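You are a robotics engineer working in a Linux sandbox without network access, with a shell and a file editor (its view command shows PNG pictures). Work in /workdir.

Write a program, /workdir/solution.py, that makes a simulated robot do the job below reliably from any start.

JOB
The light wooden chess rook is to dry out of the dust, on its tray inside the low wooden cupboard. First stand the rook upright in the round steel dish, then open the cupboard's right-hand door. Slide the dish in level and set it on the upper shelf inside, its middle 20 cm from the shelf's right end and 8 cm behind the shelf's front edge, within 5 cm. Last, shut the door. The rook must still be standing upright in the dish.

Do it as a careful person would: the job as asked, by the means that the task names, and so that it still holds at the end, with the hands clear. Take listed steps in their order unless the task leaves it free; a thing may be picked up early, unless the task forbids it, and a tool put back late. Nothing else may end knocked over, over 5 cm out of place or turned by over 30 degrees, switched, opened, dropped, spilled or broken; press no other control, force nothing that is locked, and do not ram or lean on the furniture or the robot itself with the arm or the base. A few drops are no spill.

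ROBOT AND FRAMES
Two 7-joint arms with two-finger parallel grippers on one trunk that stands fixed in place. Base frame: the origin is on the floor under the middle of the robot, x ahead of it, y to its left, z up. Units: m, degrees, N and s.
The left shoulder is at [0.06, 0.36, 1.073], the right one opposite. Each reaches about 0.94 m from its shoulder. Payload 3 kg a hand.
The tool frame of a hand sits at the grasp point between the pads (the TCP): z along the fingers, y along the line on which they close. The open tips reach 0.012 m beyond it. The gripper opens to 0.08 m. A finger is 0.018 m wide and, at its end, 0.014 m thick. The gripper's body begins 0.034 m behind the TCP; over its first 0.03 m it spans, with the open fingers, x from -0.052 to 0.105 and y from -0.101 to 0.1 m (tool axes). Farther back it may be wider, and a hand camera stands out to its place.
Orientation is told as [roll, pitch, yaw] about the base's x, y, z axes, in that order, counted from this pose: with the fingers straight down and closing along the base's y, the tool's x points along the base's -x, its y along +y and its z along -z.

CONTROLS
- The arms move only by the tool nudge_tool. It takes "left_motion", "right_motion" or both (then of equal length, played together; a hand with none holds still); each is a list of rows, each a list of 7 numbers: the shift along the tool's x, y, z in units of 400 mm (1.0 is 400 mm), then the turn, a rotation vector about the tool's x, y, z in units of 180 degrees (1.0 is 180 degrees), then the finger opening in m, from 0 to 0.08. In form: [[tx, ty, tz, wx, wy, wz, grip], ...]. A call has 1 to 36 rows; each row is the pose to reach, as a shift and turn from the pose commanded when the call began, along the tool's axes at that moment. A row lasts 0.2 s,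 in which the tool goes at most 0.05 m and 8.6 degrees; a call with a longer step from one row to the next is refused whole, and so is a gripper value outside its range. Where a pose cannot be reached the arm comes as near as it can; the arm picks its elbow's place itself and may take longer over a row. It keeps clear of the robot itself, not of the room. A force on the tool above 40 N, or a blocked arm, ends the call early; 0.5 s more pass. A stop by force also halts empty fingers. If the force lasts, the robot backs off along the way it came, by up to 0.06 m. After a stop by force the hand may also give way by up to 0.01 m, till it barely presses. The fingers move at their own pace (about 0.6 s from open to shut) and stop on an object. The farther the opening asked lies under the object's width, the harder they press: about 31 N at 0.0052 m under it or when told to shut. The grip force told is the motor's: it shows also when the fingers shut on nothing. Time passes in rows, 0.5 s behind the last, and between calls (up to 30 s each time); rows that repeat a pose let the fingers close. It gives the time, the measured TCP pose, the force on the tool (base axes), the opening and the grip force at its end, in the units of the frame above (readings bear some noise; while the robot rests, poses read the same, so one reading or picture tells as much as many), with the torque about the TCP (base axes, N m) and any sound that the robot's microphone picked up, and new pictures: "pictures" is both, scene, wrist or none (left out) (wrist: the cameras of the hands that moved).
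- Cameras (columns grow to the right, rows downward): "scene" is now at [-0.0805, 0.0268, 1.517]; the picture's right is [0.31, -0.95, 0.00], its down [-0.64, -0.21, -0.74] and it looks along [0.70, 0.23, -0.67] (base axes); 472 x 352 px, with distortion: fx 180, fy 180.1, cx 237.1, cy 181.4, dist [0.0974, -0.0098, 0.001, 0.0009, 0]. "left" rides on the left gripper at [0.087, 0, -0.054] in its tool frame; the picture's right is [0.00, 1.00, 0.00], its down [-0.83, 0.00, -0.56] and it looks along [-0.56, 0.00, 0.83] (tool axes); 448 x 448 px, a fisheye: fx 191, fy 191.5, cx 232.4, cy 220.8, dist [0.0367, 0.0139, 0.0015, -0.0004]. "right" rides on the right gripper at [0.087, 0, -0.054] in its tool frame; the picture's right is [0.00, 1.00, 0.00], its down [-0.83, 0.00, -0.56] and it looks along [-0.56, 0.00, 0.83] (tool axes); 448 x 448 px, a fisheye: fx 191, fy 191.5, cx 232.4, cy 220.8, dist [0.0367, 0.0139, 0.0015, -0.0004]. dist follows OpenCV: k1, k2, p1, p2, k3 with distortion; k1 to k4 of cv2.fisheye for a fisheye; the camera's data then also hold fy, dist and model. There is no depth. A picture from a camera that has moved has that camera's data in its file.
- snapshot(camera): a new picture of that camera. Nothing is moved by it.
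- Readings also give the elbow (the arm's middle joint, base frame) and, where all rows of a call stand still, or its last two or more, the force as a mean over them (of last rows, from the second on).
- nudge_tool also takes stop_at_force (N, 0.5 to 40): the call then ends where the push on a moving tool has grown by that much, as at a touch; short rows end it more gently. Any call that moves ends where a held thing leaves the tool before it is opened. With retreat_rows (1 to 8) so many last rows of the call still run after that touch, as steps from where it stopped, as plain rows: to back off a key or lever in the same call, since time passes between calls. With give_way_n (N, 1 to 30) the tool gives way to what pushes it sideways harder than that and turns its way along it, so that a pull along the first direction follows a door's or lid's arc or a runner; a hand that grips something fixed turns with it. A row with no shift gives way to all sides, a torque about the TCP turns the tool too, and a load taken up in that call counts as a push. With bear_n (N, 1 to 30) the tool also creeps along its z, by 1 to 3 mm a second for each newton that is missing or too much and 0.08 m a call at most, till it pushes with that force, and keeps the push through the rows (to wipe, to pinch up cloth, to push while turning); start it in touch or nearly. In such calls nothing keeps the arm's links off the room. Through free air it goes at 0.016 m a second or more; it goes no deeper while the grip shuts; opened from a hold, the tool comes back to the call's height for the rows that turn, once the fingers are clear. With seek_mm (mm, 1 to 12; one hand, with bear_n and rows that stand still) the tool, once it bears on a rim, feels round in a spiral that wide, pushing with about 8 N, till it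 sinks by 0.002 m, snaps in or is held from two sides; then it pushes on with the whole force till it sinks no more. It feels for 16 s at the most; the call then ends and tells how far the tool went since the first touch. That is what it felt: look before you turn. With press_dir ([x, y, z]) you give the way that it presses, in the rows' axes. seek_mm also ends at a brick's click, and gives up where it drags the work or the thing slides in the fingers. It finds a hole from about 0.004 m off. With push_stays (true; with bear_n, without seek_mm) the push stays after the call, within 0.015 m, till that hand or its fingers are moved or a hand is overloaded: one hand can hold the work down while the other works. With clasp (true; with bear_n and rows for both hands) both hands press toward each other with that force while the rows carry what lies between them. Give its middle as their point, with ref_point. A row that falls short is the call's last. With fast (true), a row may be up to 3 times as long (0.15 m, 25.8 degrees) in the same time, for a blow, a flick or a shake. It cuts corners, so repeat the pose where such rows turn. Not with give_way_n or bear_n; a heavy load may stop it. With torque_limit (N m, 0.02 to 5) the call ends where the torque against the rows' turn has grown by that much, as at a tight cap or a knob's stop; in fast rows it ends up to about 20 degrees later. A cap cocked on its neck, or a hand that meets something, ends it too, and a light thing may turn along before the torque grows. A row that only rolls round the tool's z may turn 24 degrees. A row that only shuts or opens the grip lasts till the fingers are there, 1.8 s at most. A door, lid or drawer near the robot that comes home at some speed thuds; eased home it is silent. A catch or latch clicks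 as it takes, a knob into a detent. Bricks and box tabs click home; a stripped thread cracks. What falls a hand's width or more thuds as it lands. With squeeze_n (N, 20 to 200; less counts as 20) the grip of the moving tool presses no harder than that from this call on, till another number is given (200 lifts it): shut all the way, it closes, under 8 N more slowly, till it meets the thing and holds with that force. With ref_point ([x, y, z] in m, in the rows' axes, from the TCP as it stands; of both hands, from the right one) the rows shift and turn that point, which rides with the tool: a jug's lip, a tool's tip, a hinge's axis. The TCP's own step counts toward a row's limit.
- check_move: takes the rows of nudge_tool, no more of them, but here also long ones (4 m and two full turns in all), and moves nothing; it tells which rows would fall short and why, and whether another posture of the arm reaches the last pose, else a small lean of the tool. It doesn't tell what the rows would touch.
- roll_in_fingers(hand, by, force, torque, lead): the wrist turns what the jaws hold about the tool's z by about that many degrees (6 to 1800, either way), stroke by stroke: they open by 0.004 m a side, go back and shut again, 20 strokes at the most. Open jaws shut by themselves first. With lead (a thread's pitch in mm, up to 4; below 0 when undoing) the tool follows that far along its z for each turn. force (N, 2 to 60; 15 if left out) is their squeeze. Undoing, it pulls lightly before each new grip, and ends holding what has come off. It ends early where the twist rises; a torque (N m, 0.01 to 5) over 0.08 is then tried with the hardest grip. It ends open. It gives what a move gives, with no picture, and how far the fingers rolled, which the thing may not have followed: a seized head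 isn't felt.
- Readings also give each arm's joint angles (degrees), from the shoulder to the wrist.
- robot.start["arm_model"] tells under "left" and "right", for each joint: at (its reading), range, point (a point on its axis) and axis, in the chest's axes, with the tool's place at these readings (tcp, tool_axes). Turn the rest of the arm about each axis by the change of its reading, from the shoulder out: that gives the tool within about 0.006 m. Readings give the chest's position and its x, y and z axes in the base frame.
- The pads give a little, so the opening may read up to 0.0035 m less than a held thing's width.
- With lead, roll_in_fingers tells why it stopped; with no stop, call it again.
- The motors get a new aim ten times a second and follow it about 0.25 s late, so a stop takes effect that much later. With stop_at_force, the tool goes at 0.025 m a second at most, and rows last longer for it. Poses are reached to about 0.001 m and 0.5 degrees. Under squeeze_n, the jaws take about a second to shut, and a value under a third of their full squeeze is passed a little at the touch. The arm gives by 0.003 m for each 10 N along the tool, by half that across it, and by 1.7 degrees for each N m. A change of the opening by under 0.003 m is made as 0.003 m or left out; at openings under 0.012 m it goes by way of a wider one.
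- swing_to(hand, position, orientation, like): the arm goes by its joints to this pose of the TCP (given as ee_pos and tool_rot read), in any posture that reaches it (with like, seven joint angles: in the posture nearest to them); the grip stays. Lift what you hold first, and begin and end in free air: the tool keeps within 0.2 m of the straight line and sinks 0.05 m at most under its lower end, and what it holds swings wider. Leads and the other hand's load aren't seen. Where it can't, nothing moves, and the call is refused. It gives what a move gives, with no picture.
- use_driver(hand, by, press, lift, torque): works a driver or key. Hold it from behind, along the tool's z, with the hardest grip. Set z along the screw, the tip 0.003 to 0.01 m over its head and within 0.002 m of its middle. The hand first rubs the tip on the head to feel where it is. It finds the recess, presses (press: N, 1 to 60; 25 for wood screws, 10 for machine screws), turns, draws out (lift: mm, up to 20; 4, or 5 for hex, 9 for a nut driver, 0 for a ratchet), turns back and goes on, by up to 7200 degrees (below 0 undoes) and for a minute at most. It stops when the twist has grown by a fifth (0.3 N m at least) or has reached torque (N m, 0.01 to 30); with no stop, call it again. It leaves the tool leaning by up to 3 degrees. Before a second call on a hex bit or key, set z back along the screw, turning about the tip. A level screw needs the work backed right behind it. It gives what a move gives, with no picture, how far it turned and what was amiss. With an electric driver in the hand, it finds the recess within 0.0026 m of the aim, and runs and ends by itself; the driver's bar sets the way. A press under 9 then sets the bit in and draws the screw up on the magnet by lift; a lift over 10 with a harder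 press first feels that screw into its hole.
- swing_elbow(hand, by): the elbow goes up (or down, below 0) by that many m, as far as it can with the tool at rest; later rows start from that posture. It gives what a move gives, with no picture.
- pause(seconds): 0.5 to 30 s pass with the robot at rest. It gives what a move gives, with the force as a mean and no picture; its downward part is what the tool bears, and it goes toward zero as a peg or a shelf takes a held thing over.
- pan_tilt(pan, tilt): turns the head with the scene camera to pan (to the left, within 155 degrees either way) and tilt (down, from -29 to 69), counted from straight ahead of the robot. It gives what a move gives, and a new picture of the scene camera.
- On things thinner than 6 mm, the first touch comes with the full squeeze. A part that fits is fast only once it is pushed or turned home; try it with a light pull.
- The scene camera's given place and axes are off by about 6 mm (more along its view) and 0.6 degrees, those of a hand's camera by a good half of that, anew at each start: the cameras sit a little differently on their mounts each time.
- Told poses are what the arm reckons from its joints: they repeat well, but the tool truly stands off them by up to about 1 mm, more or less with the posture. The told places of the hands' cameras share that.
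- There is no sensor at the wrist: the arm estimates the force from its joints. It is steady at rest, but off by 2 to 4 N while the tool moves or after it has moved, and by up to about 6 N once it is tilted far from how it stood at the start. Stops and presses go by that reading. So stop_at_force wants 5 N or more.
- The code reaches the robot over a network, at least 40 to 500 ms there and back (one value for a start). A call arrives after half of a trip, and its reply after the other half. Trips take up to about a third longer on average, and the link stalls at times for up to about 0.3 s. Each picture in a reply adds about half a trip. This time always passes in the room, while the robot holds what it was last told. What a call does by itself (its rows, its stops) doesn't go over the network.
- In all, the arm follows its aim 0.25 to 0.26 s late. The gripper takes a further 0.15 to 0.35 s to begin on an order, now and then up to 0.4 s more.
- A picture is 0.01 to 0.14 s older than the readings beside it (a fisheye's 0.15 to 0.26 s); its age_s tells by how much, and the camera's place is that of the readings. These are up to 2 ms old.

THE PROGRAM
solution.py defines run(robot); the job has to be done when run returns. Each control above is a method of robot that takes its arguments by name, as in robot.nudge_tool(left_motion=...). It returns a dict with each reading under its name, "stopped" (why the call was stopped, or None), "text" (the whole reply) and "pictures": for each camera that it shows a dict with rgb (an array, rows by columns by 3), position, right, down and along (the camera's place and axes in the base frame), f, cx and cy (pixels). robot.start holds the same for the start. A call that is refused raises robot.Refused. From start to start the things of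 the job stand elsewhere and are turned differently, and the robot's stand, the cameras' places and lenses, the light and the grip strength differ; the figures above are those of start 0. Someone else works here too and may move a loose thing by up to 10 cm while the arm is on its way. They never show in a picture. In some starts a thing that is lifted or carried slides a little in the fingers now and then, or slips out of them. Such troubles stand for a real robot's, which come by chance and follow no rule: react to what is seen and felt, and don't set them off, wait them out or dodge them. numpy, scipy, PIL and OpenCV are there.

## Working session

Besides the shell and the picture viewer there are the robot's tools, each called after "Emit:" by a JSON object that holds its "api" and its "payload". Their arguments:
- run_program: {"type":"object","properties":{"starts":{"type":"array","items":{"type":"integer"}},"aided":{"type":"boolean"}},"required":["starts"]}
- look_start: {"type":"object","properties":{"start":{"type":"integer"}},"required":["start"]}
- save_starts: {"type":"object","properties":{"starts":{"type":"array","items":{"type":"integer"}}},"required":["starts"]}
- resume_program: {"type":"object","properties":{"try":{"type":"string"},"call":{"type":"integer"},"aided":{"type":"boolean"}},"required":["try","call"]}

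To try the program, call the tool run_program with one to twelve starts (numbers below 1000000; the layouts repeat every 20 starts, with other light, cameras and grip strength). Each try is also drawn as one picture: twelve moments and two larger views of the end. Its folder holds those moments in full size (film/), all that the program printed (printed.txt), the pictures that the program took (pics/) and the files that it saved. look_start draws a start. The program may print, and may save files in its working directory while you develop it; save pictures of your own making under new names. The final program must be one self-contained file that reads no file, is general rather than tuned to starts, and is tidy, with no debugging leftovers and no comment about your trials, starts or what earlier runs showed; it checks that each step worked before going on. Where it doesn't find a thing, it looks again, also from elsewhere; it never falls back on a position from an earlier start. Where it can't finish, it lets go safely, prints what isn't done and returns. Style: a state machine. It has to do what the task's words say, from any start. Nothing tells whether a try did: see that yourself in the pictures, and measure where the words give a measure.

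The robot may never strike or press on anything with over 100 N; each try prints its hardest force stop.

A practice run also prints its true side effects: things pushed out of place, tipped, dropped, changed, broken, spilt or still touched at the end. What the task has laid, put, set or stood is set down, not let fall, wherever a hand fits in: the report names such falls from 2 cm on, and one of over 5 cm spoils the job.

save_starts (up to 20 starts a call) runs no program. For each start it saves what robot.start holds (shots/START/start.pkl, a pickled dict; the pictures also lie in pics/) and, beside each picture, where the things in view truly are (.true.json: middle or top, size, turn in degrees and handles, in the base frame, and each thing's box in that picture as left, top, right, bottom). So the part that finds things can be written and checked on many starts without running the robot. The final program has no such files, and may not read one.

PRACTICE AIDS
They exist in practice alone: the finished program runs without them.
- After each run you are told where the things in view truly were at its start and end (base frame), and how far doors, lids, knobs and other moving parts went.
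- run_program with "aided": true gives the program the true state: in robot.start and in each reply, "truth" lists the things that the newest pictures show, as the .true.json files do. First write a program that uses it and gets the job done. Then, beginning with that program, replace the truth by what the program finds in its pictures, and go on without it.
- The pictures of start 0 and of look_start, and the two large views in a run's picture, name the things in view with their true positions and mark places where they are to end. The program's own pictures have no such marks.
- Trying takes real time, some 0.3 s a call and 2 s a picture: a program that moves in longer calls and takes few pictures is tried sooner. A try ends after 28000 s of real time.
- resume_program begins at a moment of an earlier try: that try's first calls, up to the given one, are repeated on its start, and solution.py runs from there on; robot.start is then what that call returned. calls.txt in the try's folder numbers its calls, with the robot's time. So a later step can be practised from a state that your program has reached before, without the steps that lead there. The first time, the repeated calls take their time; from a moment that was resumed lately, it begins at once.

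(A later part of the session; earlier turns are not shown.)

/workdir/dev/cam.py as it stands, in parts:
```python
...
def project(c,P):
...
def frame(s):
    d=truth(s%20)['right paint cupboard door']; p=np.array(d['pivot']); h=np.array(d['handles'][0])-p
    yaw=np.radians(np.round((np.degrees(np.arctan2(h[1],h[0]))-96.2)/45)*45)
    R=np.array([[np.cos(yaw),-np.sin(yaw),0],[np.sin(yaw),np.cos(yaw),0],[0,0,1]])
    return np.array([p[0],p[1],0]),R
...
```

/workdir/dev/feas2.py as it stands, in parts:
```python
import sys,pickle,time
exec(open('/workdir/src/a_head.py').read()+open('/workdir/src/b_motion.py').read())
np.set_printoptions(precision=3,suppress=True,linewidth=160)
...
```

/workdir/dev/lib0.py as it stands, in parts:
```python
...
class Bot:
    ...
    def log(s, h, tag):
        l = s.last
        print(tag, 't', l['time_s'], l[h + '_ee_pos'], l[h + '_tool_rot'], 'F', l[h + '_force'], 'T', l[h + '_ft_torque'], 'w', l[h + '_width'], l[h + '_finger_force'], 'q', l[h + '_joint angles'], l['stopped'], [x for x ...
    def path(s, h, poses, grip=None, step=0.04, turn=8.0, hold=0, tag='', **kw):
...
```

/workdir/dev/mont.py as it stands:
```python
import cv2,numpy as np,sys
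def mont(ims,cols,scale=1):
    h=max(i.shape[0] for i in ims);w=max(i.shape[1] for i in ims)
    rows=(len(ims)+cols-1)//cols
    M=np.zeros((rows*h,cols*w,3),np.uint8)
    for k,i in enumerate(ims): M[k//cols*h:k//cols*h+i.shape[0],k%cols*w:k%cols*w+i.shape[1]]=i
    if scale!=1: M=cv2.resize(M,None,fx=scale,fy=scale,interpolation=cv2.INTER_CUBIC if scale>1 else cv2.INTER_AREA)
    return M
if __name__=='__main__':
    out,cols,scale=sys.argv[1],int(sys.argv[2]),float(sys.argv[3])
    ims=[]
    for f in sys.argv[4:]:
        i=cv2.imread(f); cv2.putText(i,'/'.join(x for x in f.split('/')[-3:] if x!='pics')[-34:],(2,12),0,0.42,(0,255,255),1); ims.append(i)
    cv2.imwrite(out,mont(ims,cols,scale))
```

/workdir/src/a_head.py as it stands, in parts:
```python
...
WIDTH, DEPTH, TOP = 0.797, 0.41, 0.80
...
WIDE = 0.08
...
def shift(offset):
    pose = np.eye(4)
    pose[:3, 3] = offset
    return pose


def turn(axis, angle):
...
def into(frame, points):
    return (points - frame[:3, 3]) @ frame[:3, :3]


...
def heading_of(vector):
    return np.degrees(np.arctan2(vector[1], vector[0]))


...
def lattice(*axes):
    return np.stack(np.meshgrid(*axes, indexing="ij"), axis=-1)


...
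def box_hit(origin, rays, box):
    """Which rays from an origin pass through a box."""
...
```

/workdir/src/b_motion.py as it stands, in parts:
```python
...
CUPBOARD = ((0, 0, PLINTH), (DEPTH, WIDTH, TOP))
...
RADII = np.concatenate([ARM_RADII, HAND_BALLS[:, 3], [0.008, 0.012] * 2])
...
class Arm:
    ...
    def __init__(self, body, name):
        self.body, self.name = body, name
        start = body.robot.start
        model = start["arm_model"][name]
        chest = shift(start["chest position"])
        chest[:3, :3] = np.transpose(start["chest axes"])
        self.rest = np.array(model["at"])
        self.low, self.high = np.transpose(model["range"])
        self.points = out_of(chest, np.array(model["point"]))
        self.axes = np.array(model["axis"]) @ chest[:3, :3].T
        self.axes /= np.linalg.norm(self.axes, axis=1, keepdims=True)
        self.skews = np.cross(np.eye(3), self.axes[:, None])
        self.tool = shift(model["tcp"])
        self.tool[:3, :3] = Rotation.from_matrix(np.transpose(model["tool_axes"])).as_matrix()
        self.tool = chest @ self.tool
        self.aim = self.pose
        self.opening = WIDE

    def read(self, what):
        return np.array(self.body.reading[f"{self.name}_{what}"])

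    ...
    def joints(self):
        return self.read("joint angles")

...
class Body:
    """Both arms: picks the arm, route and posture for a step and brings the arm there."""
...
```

View /workdir/dev/m1.png

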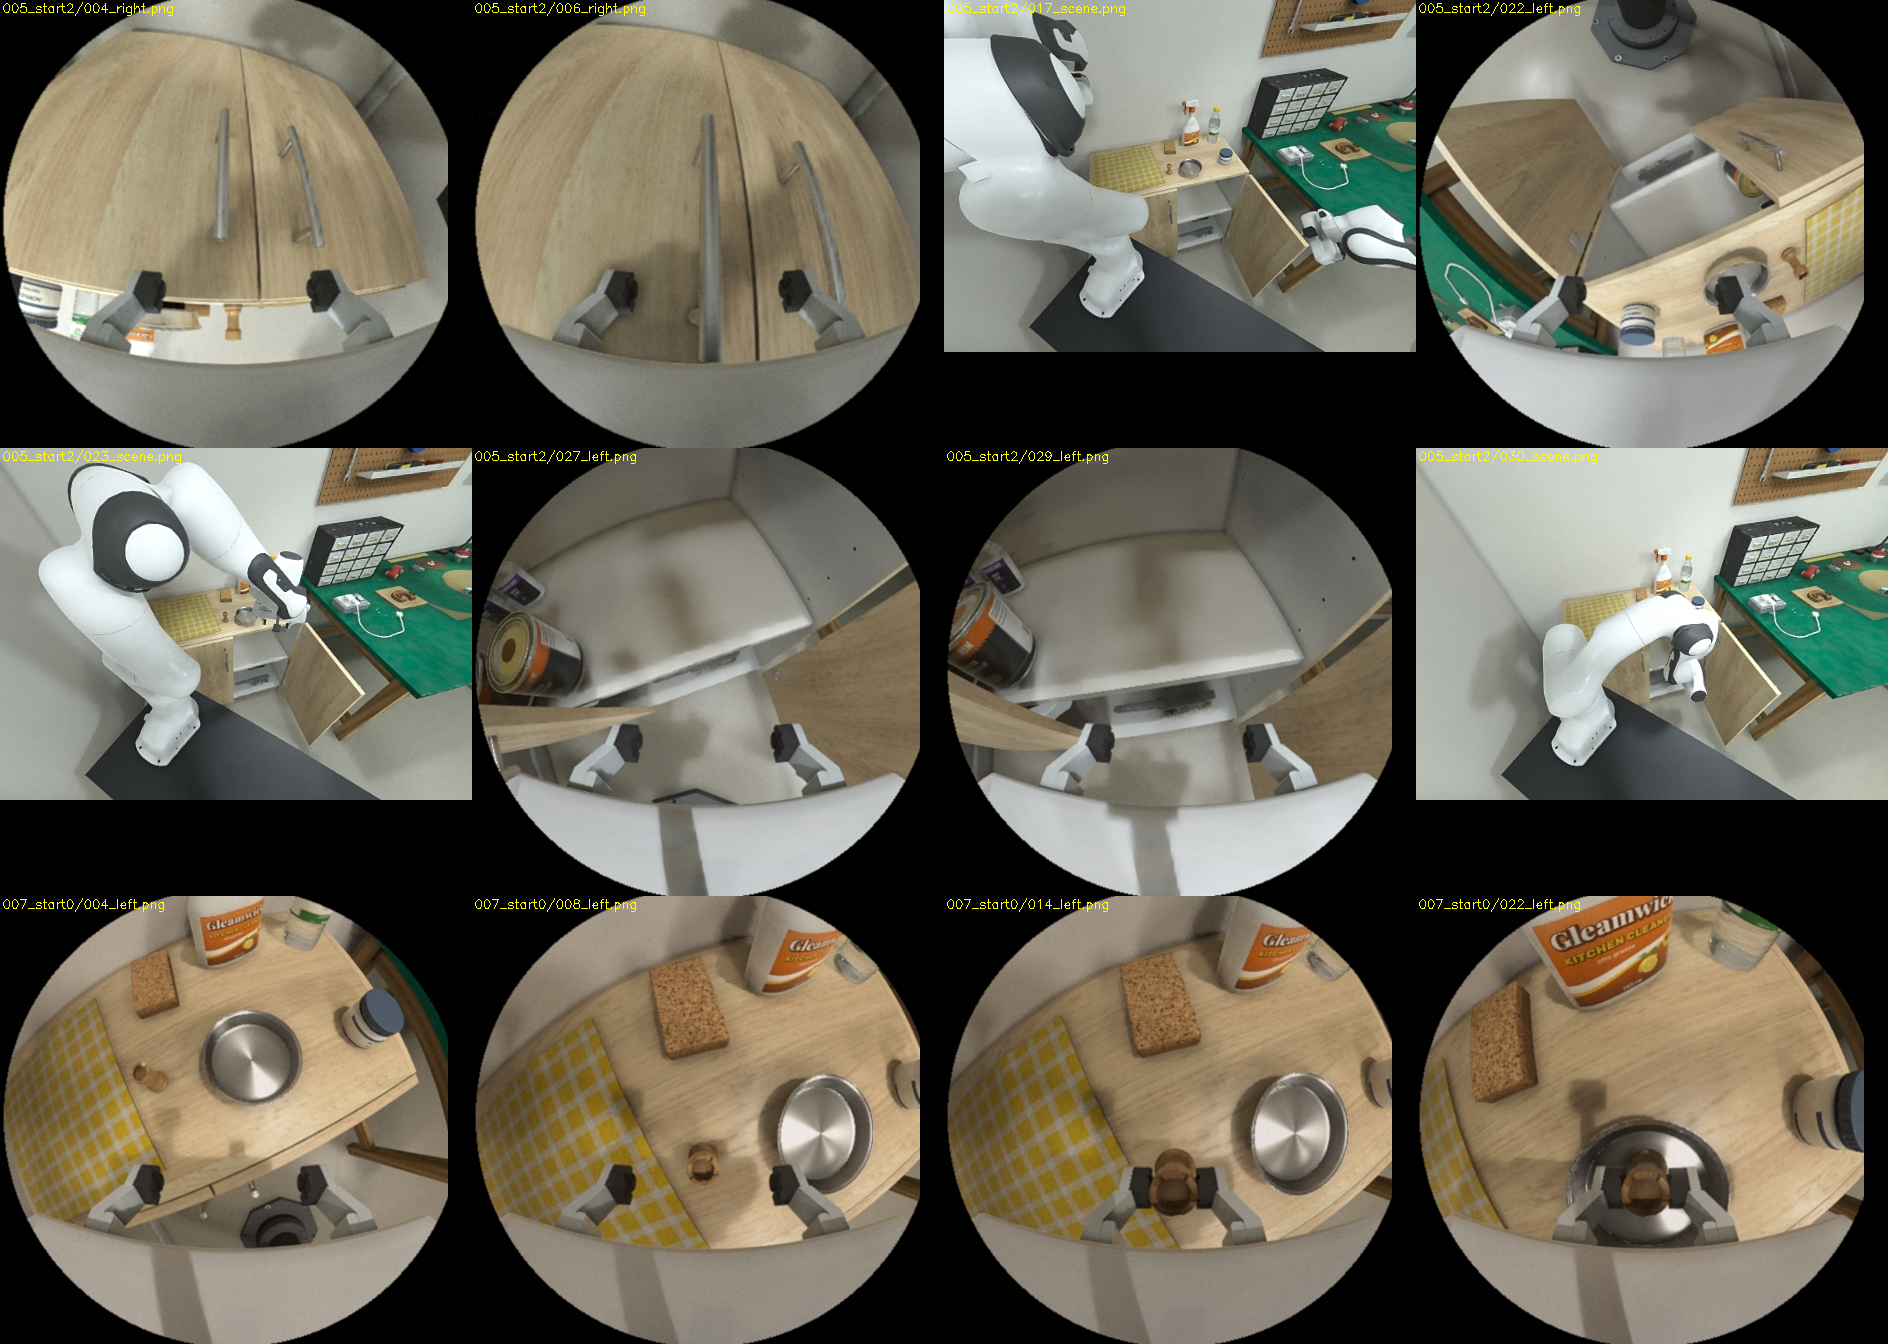

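View /workdir/dev/m2.png

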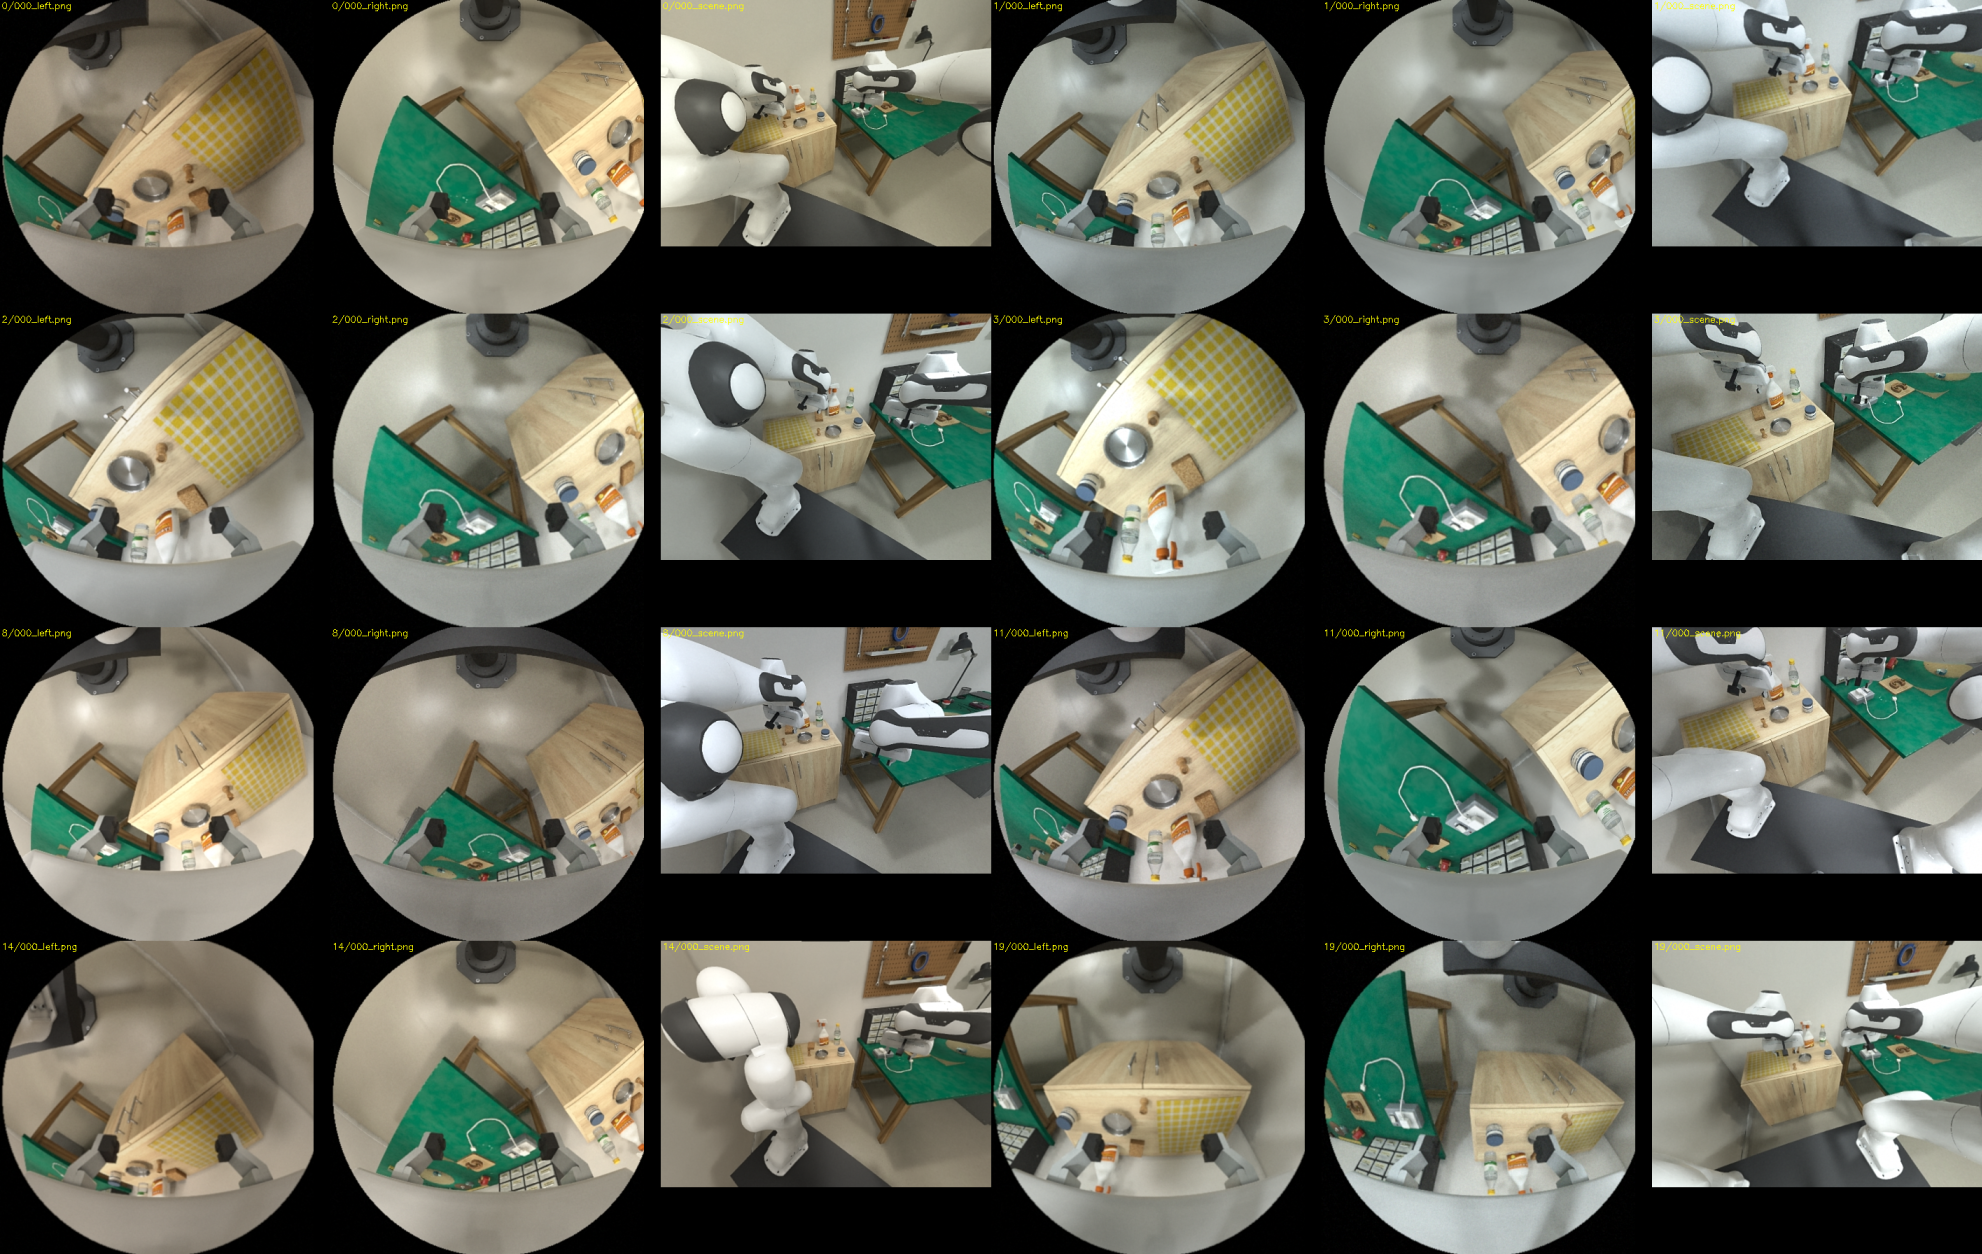

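```bash
cd /workdir && cat > dev/col.py <<'EOF'
import sys; sys.path.insert(0,'/workdir/dev')
from cam import *
from mont import mont
np.set_printoptions(precision=2,suppress=True,linewidth=200)
ims=[]
for s in range(20):
    st=pickle.load(open(f'/workdir/shots/{s}/start.pkl','rb')); o,R=frame(s)
    for n in ['scene','left','right']:
        c=st['pictures'][n]; L=np.log(cv2.GaussianBlur(c['rgb'].astype(np.float32),(0,0),1)+4)
        w=L[...,0]-L[...,2]; r=L[...,0]-L[...,1]
        def at(P,ch):
            uv=project(c,np.array(P)@R.T+o).round().astype(int); uv=uv[(uv>0).all(1)&(uv[:,0]<w.shape[1])&(uv[:,1]<w.shape[0])]
            return np.median(ch[uv[:,1],uv[:,0]]) if len(uv) else np.nan
        top=[(x,y,.8) for x in (.03,.05,.25) for y in np.arange(.02,.4,.02)]
        front=[(0,y,z) for z in (.3,.5,.7) for y in np.arange(.02,.3,.02)]
        floor=[(x,y,0) for x in (-.2,-.3,-.4) for y in np.arange(-.1,.3,.05)]
        hand=np.median(w[380:430,170:290]) if n!='scene' else np.nan
        val=c['rgb'].max(-1)>25
        if s<8: print(s,n,np.array([at(top,w),at(front,w),at(floor,w),hand,np.median(w[val]),np.percentile(w[val],35)]),np.array([at(top,r),at(front,r),at(floor,r)]))
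        if s in (0,1,3,14):
            ims.append(cv2.applyColorMap(np.clip((w-np.percentile(w[val],40))*300+60,0,255).astype(np.uint8),cv2.COLORMAP_TURBO))
cv2.imwrite('/workdir/dev/m1.png',mont(ims,6,.7))
EOF
python dev/col.py
```

```text
0 scene [0.37 0.46 0.22  nan 0.14 0.11] [0.1  0.13 0.04]
0 left [0.39 0.39 0.22 0.17 0.24 0.19] [0.13 0.15 0.08]
0 right [0.34 0.44 0.22 0.12 0.17 0.13] [0.08 0.14 0.05]
1 scene [ 0.19  0.26  0.01   nan -0.06 -0.09] [ 0.03  0.05 -0.04]
1 left [ 0.22  0.24  0.03 -0.03  0.04  0.  ] [ 0.04  0.05 -0.03]
1 right [ 0.23  0.29  0.03 -0.02  0.04 -0.01] [ 0.04  0.07 -0.02]
2 scene [ 0.25  0.32  0.07   nan -0.   -0.04] [ 0.06  0.08 -0.02]
2 left [0.24 0.18 0.07 0.01 0.1  0.07] [0.06 0.05 0.01]
2 right [0.24 0.31 0.07 0.01 0.07 0.02] [ 0.05  0.09 -0.  ]
3 scene [ 0.22  0.29 -0.09   nan -0.01 -0.04] [ 0.03  0.06 -0.06]
3 left [ 0.14  0.04 -0.01 -0.06  0.02 -0.01] [ 0.    0.   -0.05]
3 right [ 0.24  0.31  0.1  -0.    0.05  0.01] [0.06 0.09 0.  ]
4 scene [0.31 0.39 0.15  nan 0.09 0.04] [0.09 0.13 0.04]
4 left [0.3  0.26 0.12 0.06 0.13 0.11] [0.09 0.08 0.02]
4 right [0.3  0.36 0.15 0.06 0.1  0.06] [0.1  0.12 0.05]
5 scene [0.34 0.42 0.16  nan 0.1  0.07] [0.09 0.12 0.03]
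5 left [0.34 0.32 0.15 0.1  0.16 0.12] [0.09 0.09 0.03]
5 right [0.31 0.39 0.12 0.08 0.13 0.09] [0.08 0.11 0.02]
6 scene [0.3  0.39 0.14  nan 0.07 0.03] [0.07 0.11 0.02]
6 left [0.27 0.28 0.1  0.04 0.1  0.07] [0.06 0.08 0.  ]
6 right [0.31 0.38 0.13 0.05 0.12 0.07] [0.08 0.11 0.03]
7 scene [0.3  0.37 0.11  nan 0.05 0.02] [0.11 0.13 0.02]
7 left [ 0.18  0.14 -0.01 -0.07  0.01 -0.03] [ 0.04  0.03 -0.04]
7 right [ 0.24  0.3   0.03 -0.01  0.05  0.  ] [ 0.08  0.09 -0.01]
```

View /workdir/dev/m1.png

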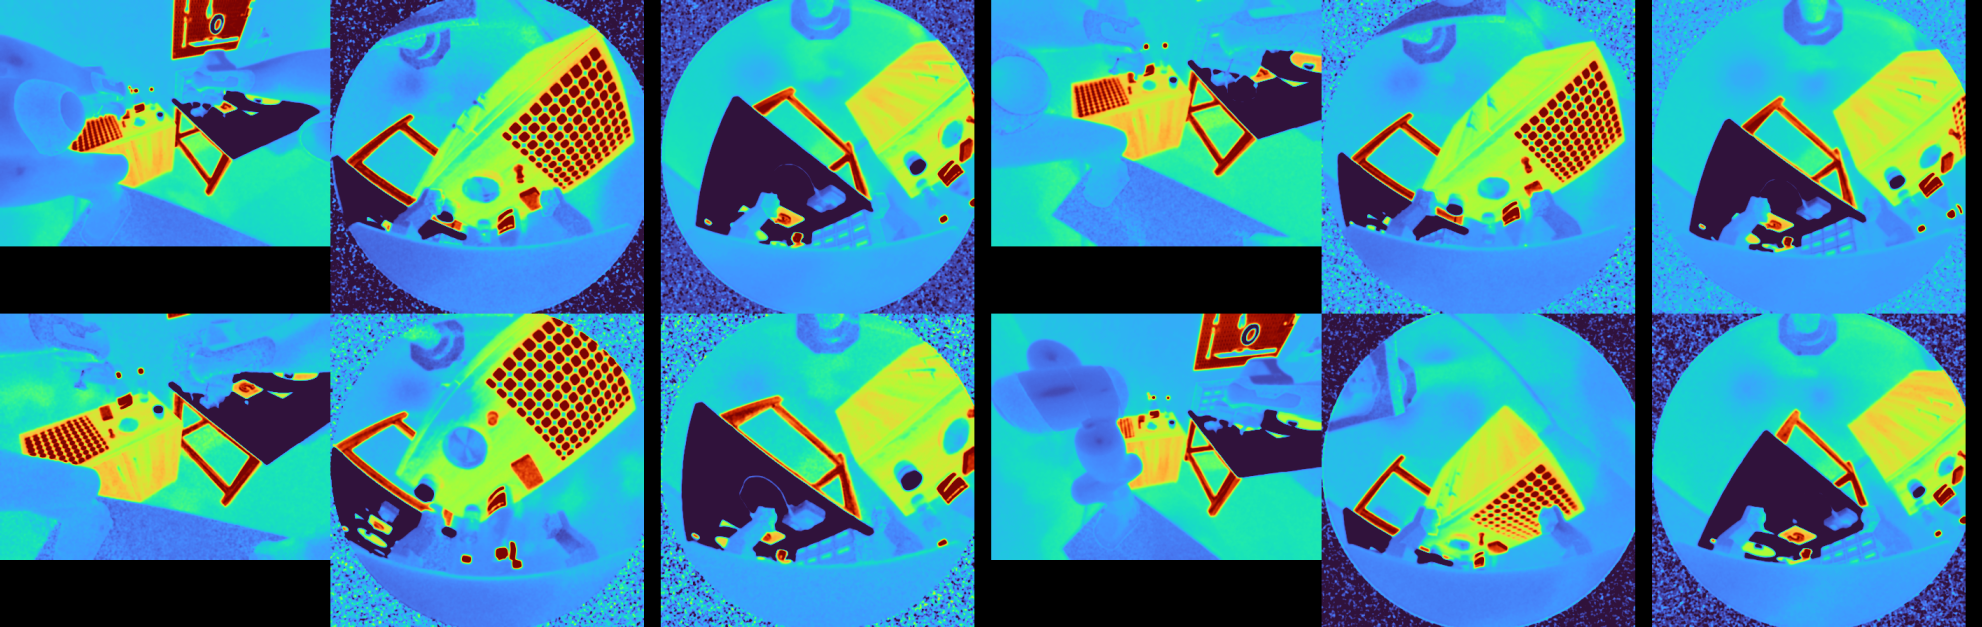

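```bash
cd /workdir && cat > src/c_vision.py <<'EOF'

# ---------------------------------------------------------------- pictures

class View:
    """One picture, with its lens, its camera's pose and the parts of it that the robot hides."""

    def __init__(self, picture, body, arm):
        self.body, self.arm = body, arm
        self.told = shift(picture["position"])
        axes = np.transpose([picture[axis] for axis in ("right", "down", "along")])
        self.told[:3, :3] = Rotation.from_matrix(axes).as_matrix()
        self.middle = np.array([picture["cx"], picture["cy"]])
        self.focal = np.array([picture["f"], picture.get("fy", picture["f"])])
        k = np.r_[picture.get("dist", []), np.zeros(5)]
        if picture.get("model") == "fisheye":
            self.angles = np.linspace(0, 1.12, 200)
            self.radii = self.angles * np.polyval([*k[3::-1], 1], self.angles ** 2)
        else:
            self.angles = np.linspace(0, 1.0, 200)
            slopes = np.tan(self.angles)
            self.radii = slopes * np.polyval([k[4], k[1], k[0], 1], slopes ** 2)

        rgb = np.log(cv2.GaussianBlur(np.asarray(picture["rgb"], np.float32), (0, 0), 0.7) + 8)
        self.lens_rays = self.rays_of(np.indices(rgb.shape[1::-1]).T)
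        self.clear = (self.lens_rays[..., 2] > np.cos(self.angles[-2])) & ~self.hidden()
        # Warmth tells wood from steel, floor and walls, and redness the rook from paler wood.
        # Both are counted from grey, which is what a hand's own body looks like.
        grey = rgb[-70:-25, 170:-170].reshape(-1, 3) if arm else rgb.reshape(-1, 3)
        self.light = rgb.mean(axis=2)
        self.warmth = rgb[..., 0] - rgb[..., 2] - np.median(grey[:, 0] - grey[:, 2])
        self.redness = rgb[..., 0] - rgb[..., 1] - np.median(grey[:, 0] - grey[:, 1])
        self.wood = np.clip((self.warmth - 0.14) / 0.05, -1, 1)

    def hidden(self):
        if self.arm is None:
            balls = [arm.balls(arm.joints[None], arm.opening)[0] for arm in self.body.arms]
            balls = into(self.told, np.concatenate(balls))
            reach = np.sqrt(np.maximum(np.sum(balls ** 2, axis=1) - np.tile(RADII + 0.02, 2) ** 2, 0))
            return np.any([self.lens_rays @ ball > far for ball, far in zip(balls, reach)], axis=0)
        lens = np.linalg.inv(self.arm.pose) @ self.told
        half = self.arm.read("width") / 2
        boxes = [((-0.1, -0.3, -0.2), (0.024, 0.3, -0.03))]
        for side, (out, back, tip) in product((-1, 1), ((0.018, -0.012, 0.016), (0.033, -0.04, -0.006))):
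            near, far = sorted([side * (half - 0.004), side * (half + out)])
            boxes.append(((-0.012, near, back), (0.012, far, tip)))
        rays = self.lens_rays @ lens[:3, :3].T
        return np.any([box_hit(lens[:3, 3], rays, box) for box in boxes], axis=0)

    @property
    def pose(self):
        """The camera's pose in the cupboard's frame."""
        pose = np.linalg.inv(self.body.room.frame) @ self.told
        return pose @ self.arm.mount if self.arm else pose

    def rays_of(self, pixels):
        """The directions, in the camera's axes, in which these pixels look."""
        flat = (pixels - self.middle) / self.focal
        radius = np.linalg.norm(flat, axis=-1, keepdims=True) + 1e-9
        angle = np.interp(radius, self.radii, self.angles)
        return np.concatenate([flat / radius * np.sin(angle), np.cos(angle)], axis=-1)

    def pixels(self, points):
        """Where points (cupboard frame) show; far outside the picture if they don't."""
        seen = into(self.pose, points)
        aside = np.linalg.norm(seen[..., :2], axis=-1, keepdims=True) + 1e-9
        radius = np.interp(np.arctan2(aside, seen[..., 2:]), self.angles, self.radii, right=5)
        return self.middle + self.focal * seen[..., :2] * radius / aside

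    def sample(self, channel, points):
        """A channel's values at points (cupboard frame); NaN where the picture shows none."""
        pixels = self.pixels(points).astype(np.float32).reshape(-1, points.shape[-2], 2)
        shown = np.where(self.clear, channel, np.nan).astype(np.float32)
        values = cv2.remap(shown, pixels, None, cv2.INTER_LINEAR, borderValue=np.nan)
        return values.reshape(points.shape[:-1])


def find_cupboard(views):
    """The frame, to some centimetres, of the box that covers the most wood; None if none does."""
    centre = np.array([DEPTH, WIDTH, 0]) / 2

    def frame(guess):
        return shift([*guess[:2], 0]) @ turn("z", 100 * guess[2]) @ shift(-centre)

    def thinned(step):
        keep = [view.clear & (np.indices(view.clear.shape) % step == 0).all(axis=0) for view in views]
        return [(view.told, view.lens_rays[k], view.wood[k]) for view, k in zip(views, keep)]

    def covered(guess, samples):
        back = np.linalg.inv(frame(guess))
        return np.concatenate([wood[box_hit((back @ told)[:3, 3], rays @ (back @ told)[:3, :3].T, CUPBOARD)]
                               for told, rays, wood in samples])

    def cost(guess, samples):
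        return -covered(guess, samples).sum()

    few, many = thinned(14), thinned(4)
    guesses = lattice(np.arange(0.2, 1.25, 0.1), np.arange(-1, 1.05, 0.1), np.arange(-0.9, 1, 0.2))
    guesses = sorted(guesses.reshape(-1, 3), key=lambda guess: cost(guess, few))[:4]
    best = min((descend(cost, guess, 0.05, 0.002, many) for guess in guesses), key=lambda fit: fit.fun)
    wood = covered(best.x, many)
    return frame(best.x) if len(wood) > 300 and wood.mean() > 0.45 else None
EOF
python - <<'EOF'
import re
p='/workdir/src/a_head.py'; s=open(p).read()
s+='''
def descend(cost, guess, step, tolerance, *args):
    """Walk downhill from a guess, with first steps of the given size."""
    simplex = np.vstack([guess, guess + step * np.eye(len(guess))])
    return minimize(cost, guess, args, "Nelder-Mead",
                    options={"initial_simplex": simplex, "xatol": tolerance, "fatol": np.inf})

'''
open(p,'w').write(s)
p='/workdir/src/b_motion.py'; s=open(p).read()
s=s.replace("""        self.opening = WIDE

    def read""","""        self.opening = WIDE
        self.mount = np.eye(4)    # how its camera sits off the told pose

    def read""")
open(p,'w').write(s)
EOF
cat > dev/load.py <<'EOF'
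import sys,pickle,time,glob,json,os
sys.path.insert(0,'/workdir/dev')
import cam
from mont import mont
exec(compile(''.join(open(f).read() for f in sorted(glob.glob('/workdir/src/*.py'))),'/tmp/all.py','exec'))
open('/tmp/all.py','w').write(''.join(open(f).read() for f in sorted(glob.glob('/workdir/src/*.py'))))
np.set_printoptions(precision=3,suppress=True,linewidth=180)
def true_frame(s):
    o,R=cam.frame(s); F=shift(o); F[:3,:3]=R; return F
def body_of(s):
    class R: start=pickle.load(open(f'/workdir/shots/{s}/start.pkl','rb'))
    return Body(R)
def ferr(F,T):
    d=np.linalg.inv(T)@F; return np.array([d[0,3]*1000,d[1,3]*1000,heading_of(d[:3,0])])
EOF
cat > dev/t_coarse.py <<'EOF'
from load import *
ims=[]
for s in range(20):
    b=body_of(s); P=b.robot.start['pictures']; t=time.time()
    V=[View(P['scene'],b,None)]+[View(P[a.name],b,a) for a in b.arms]; t1=time.time()
    F=find_cupboard(V); t2=time.time(); F1=find_cupboard(V[:1])
    print(s,'%.1f %.1f'%(t1-t,t2-t1),F is not None and ferr(F,true_frame(s)).round(1),F1 is not None and ferr(F1,true_frame(s)).round(1))
    if s in (0,3,14,19):
        for v,n in zip(V,['scene','left','right']):
            im=P[n]['rgb'][...,::-1].copy(); im[~v.clear,1]//=2; ims.append(im)
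cv2.imwrite('/workdir/dev/m1.png',mont(ims,6,.7))
EOF
cd dev && python t_coarse.py
```

```text
0 0.2 0.4 [-3.9 -0.1 -0.1] [ -0.1 -27.1   1.7]
1 0.1 0.4 [-9.3  3.8 -0.4] [-9.2 -2.1 -0.3]
2 0.1 0.4 [2.6 0.5 0. ] [-18.8   6.   -1.7]
3 0.1 0.4 [ 2.5 -1.7 -0.5] [ 32.8 -25.4  -0.1]
4 0.1 0.4 [-1.7  7.7  0. ] [-2.4 -3.1 -0.1]
5 0.1 0.4 [ 1.5 -1.5  0.2] [-6.8  7.8 -2.8]
6 0.1 0.4 [-8.5 -1.7 -0.5] [ -7.5 -15.7  -2.7]
7 0.1 0.4 [-14.2  -6.3  -0.3] [-11.9 -11.6  -1.1]
8 0.1 0.4 [-9.6 -0.9 -0.7] [  39.8 -156.3    4.9]
9 0.1 0.4 [-8.6  3.  -0.6] [-36.9  18.   -2.2]
10 0.1 0.4 [-12.8   1.8  -0.3] [-6.9  1.7 -0.5]
11 0.1 0.4 [-6.6  7.6 -0.7] [-8.2  4.3 -1.2]
12 0.1 0.4 [3.5 5.  0.6] [-14.1  22.2  -2.3]
13 0.1 0.4 [-5.6  2.8 -0.3] [ 7.7  1.9 -2.6]
14 0.1 0.4 [-12.9  10.2   0.3] [ 3.6 -5.1  1.8]
15 0.1 0.4 [-1.9  6.5 -0.2] [-10.7  12.3  -4.2]
16 0.1 0.4 [-11.1  11.6  -0.3] [-28.3  32.2  -3.5]
17 0.1 0.4 [-9.5 -4.6 -0.1] [ 12.2 -45.9   3.1]
18 0.1 0.4 [-2.4  0.2  0.1] [-17.5   6.3  -4.2]
19 0.1 0.4 [-8.1 -0.4 -0.1] [  2.9 -16.    0.4]
```

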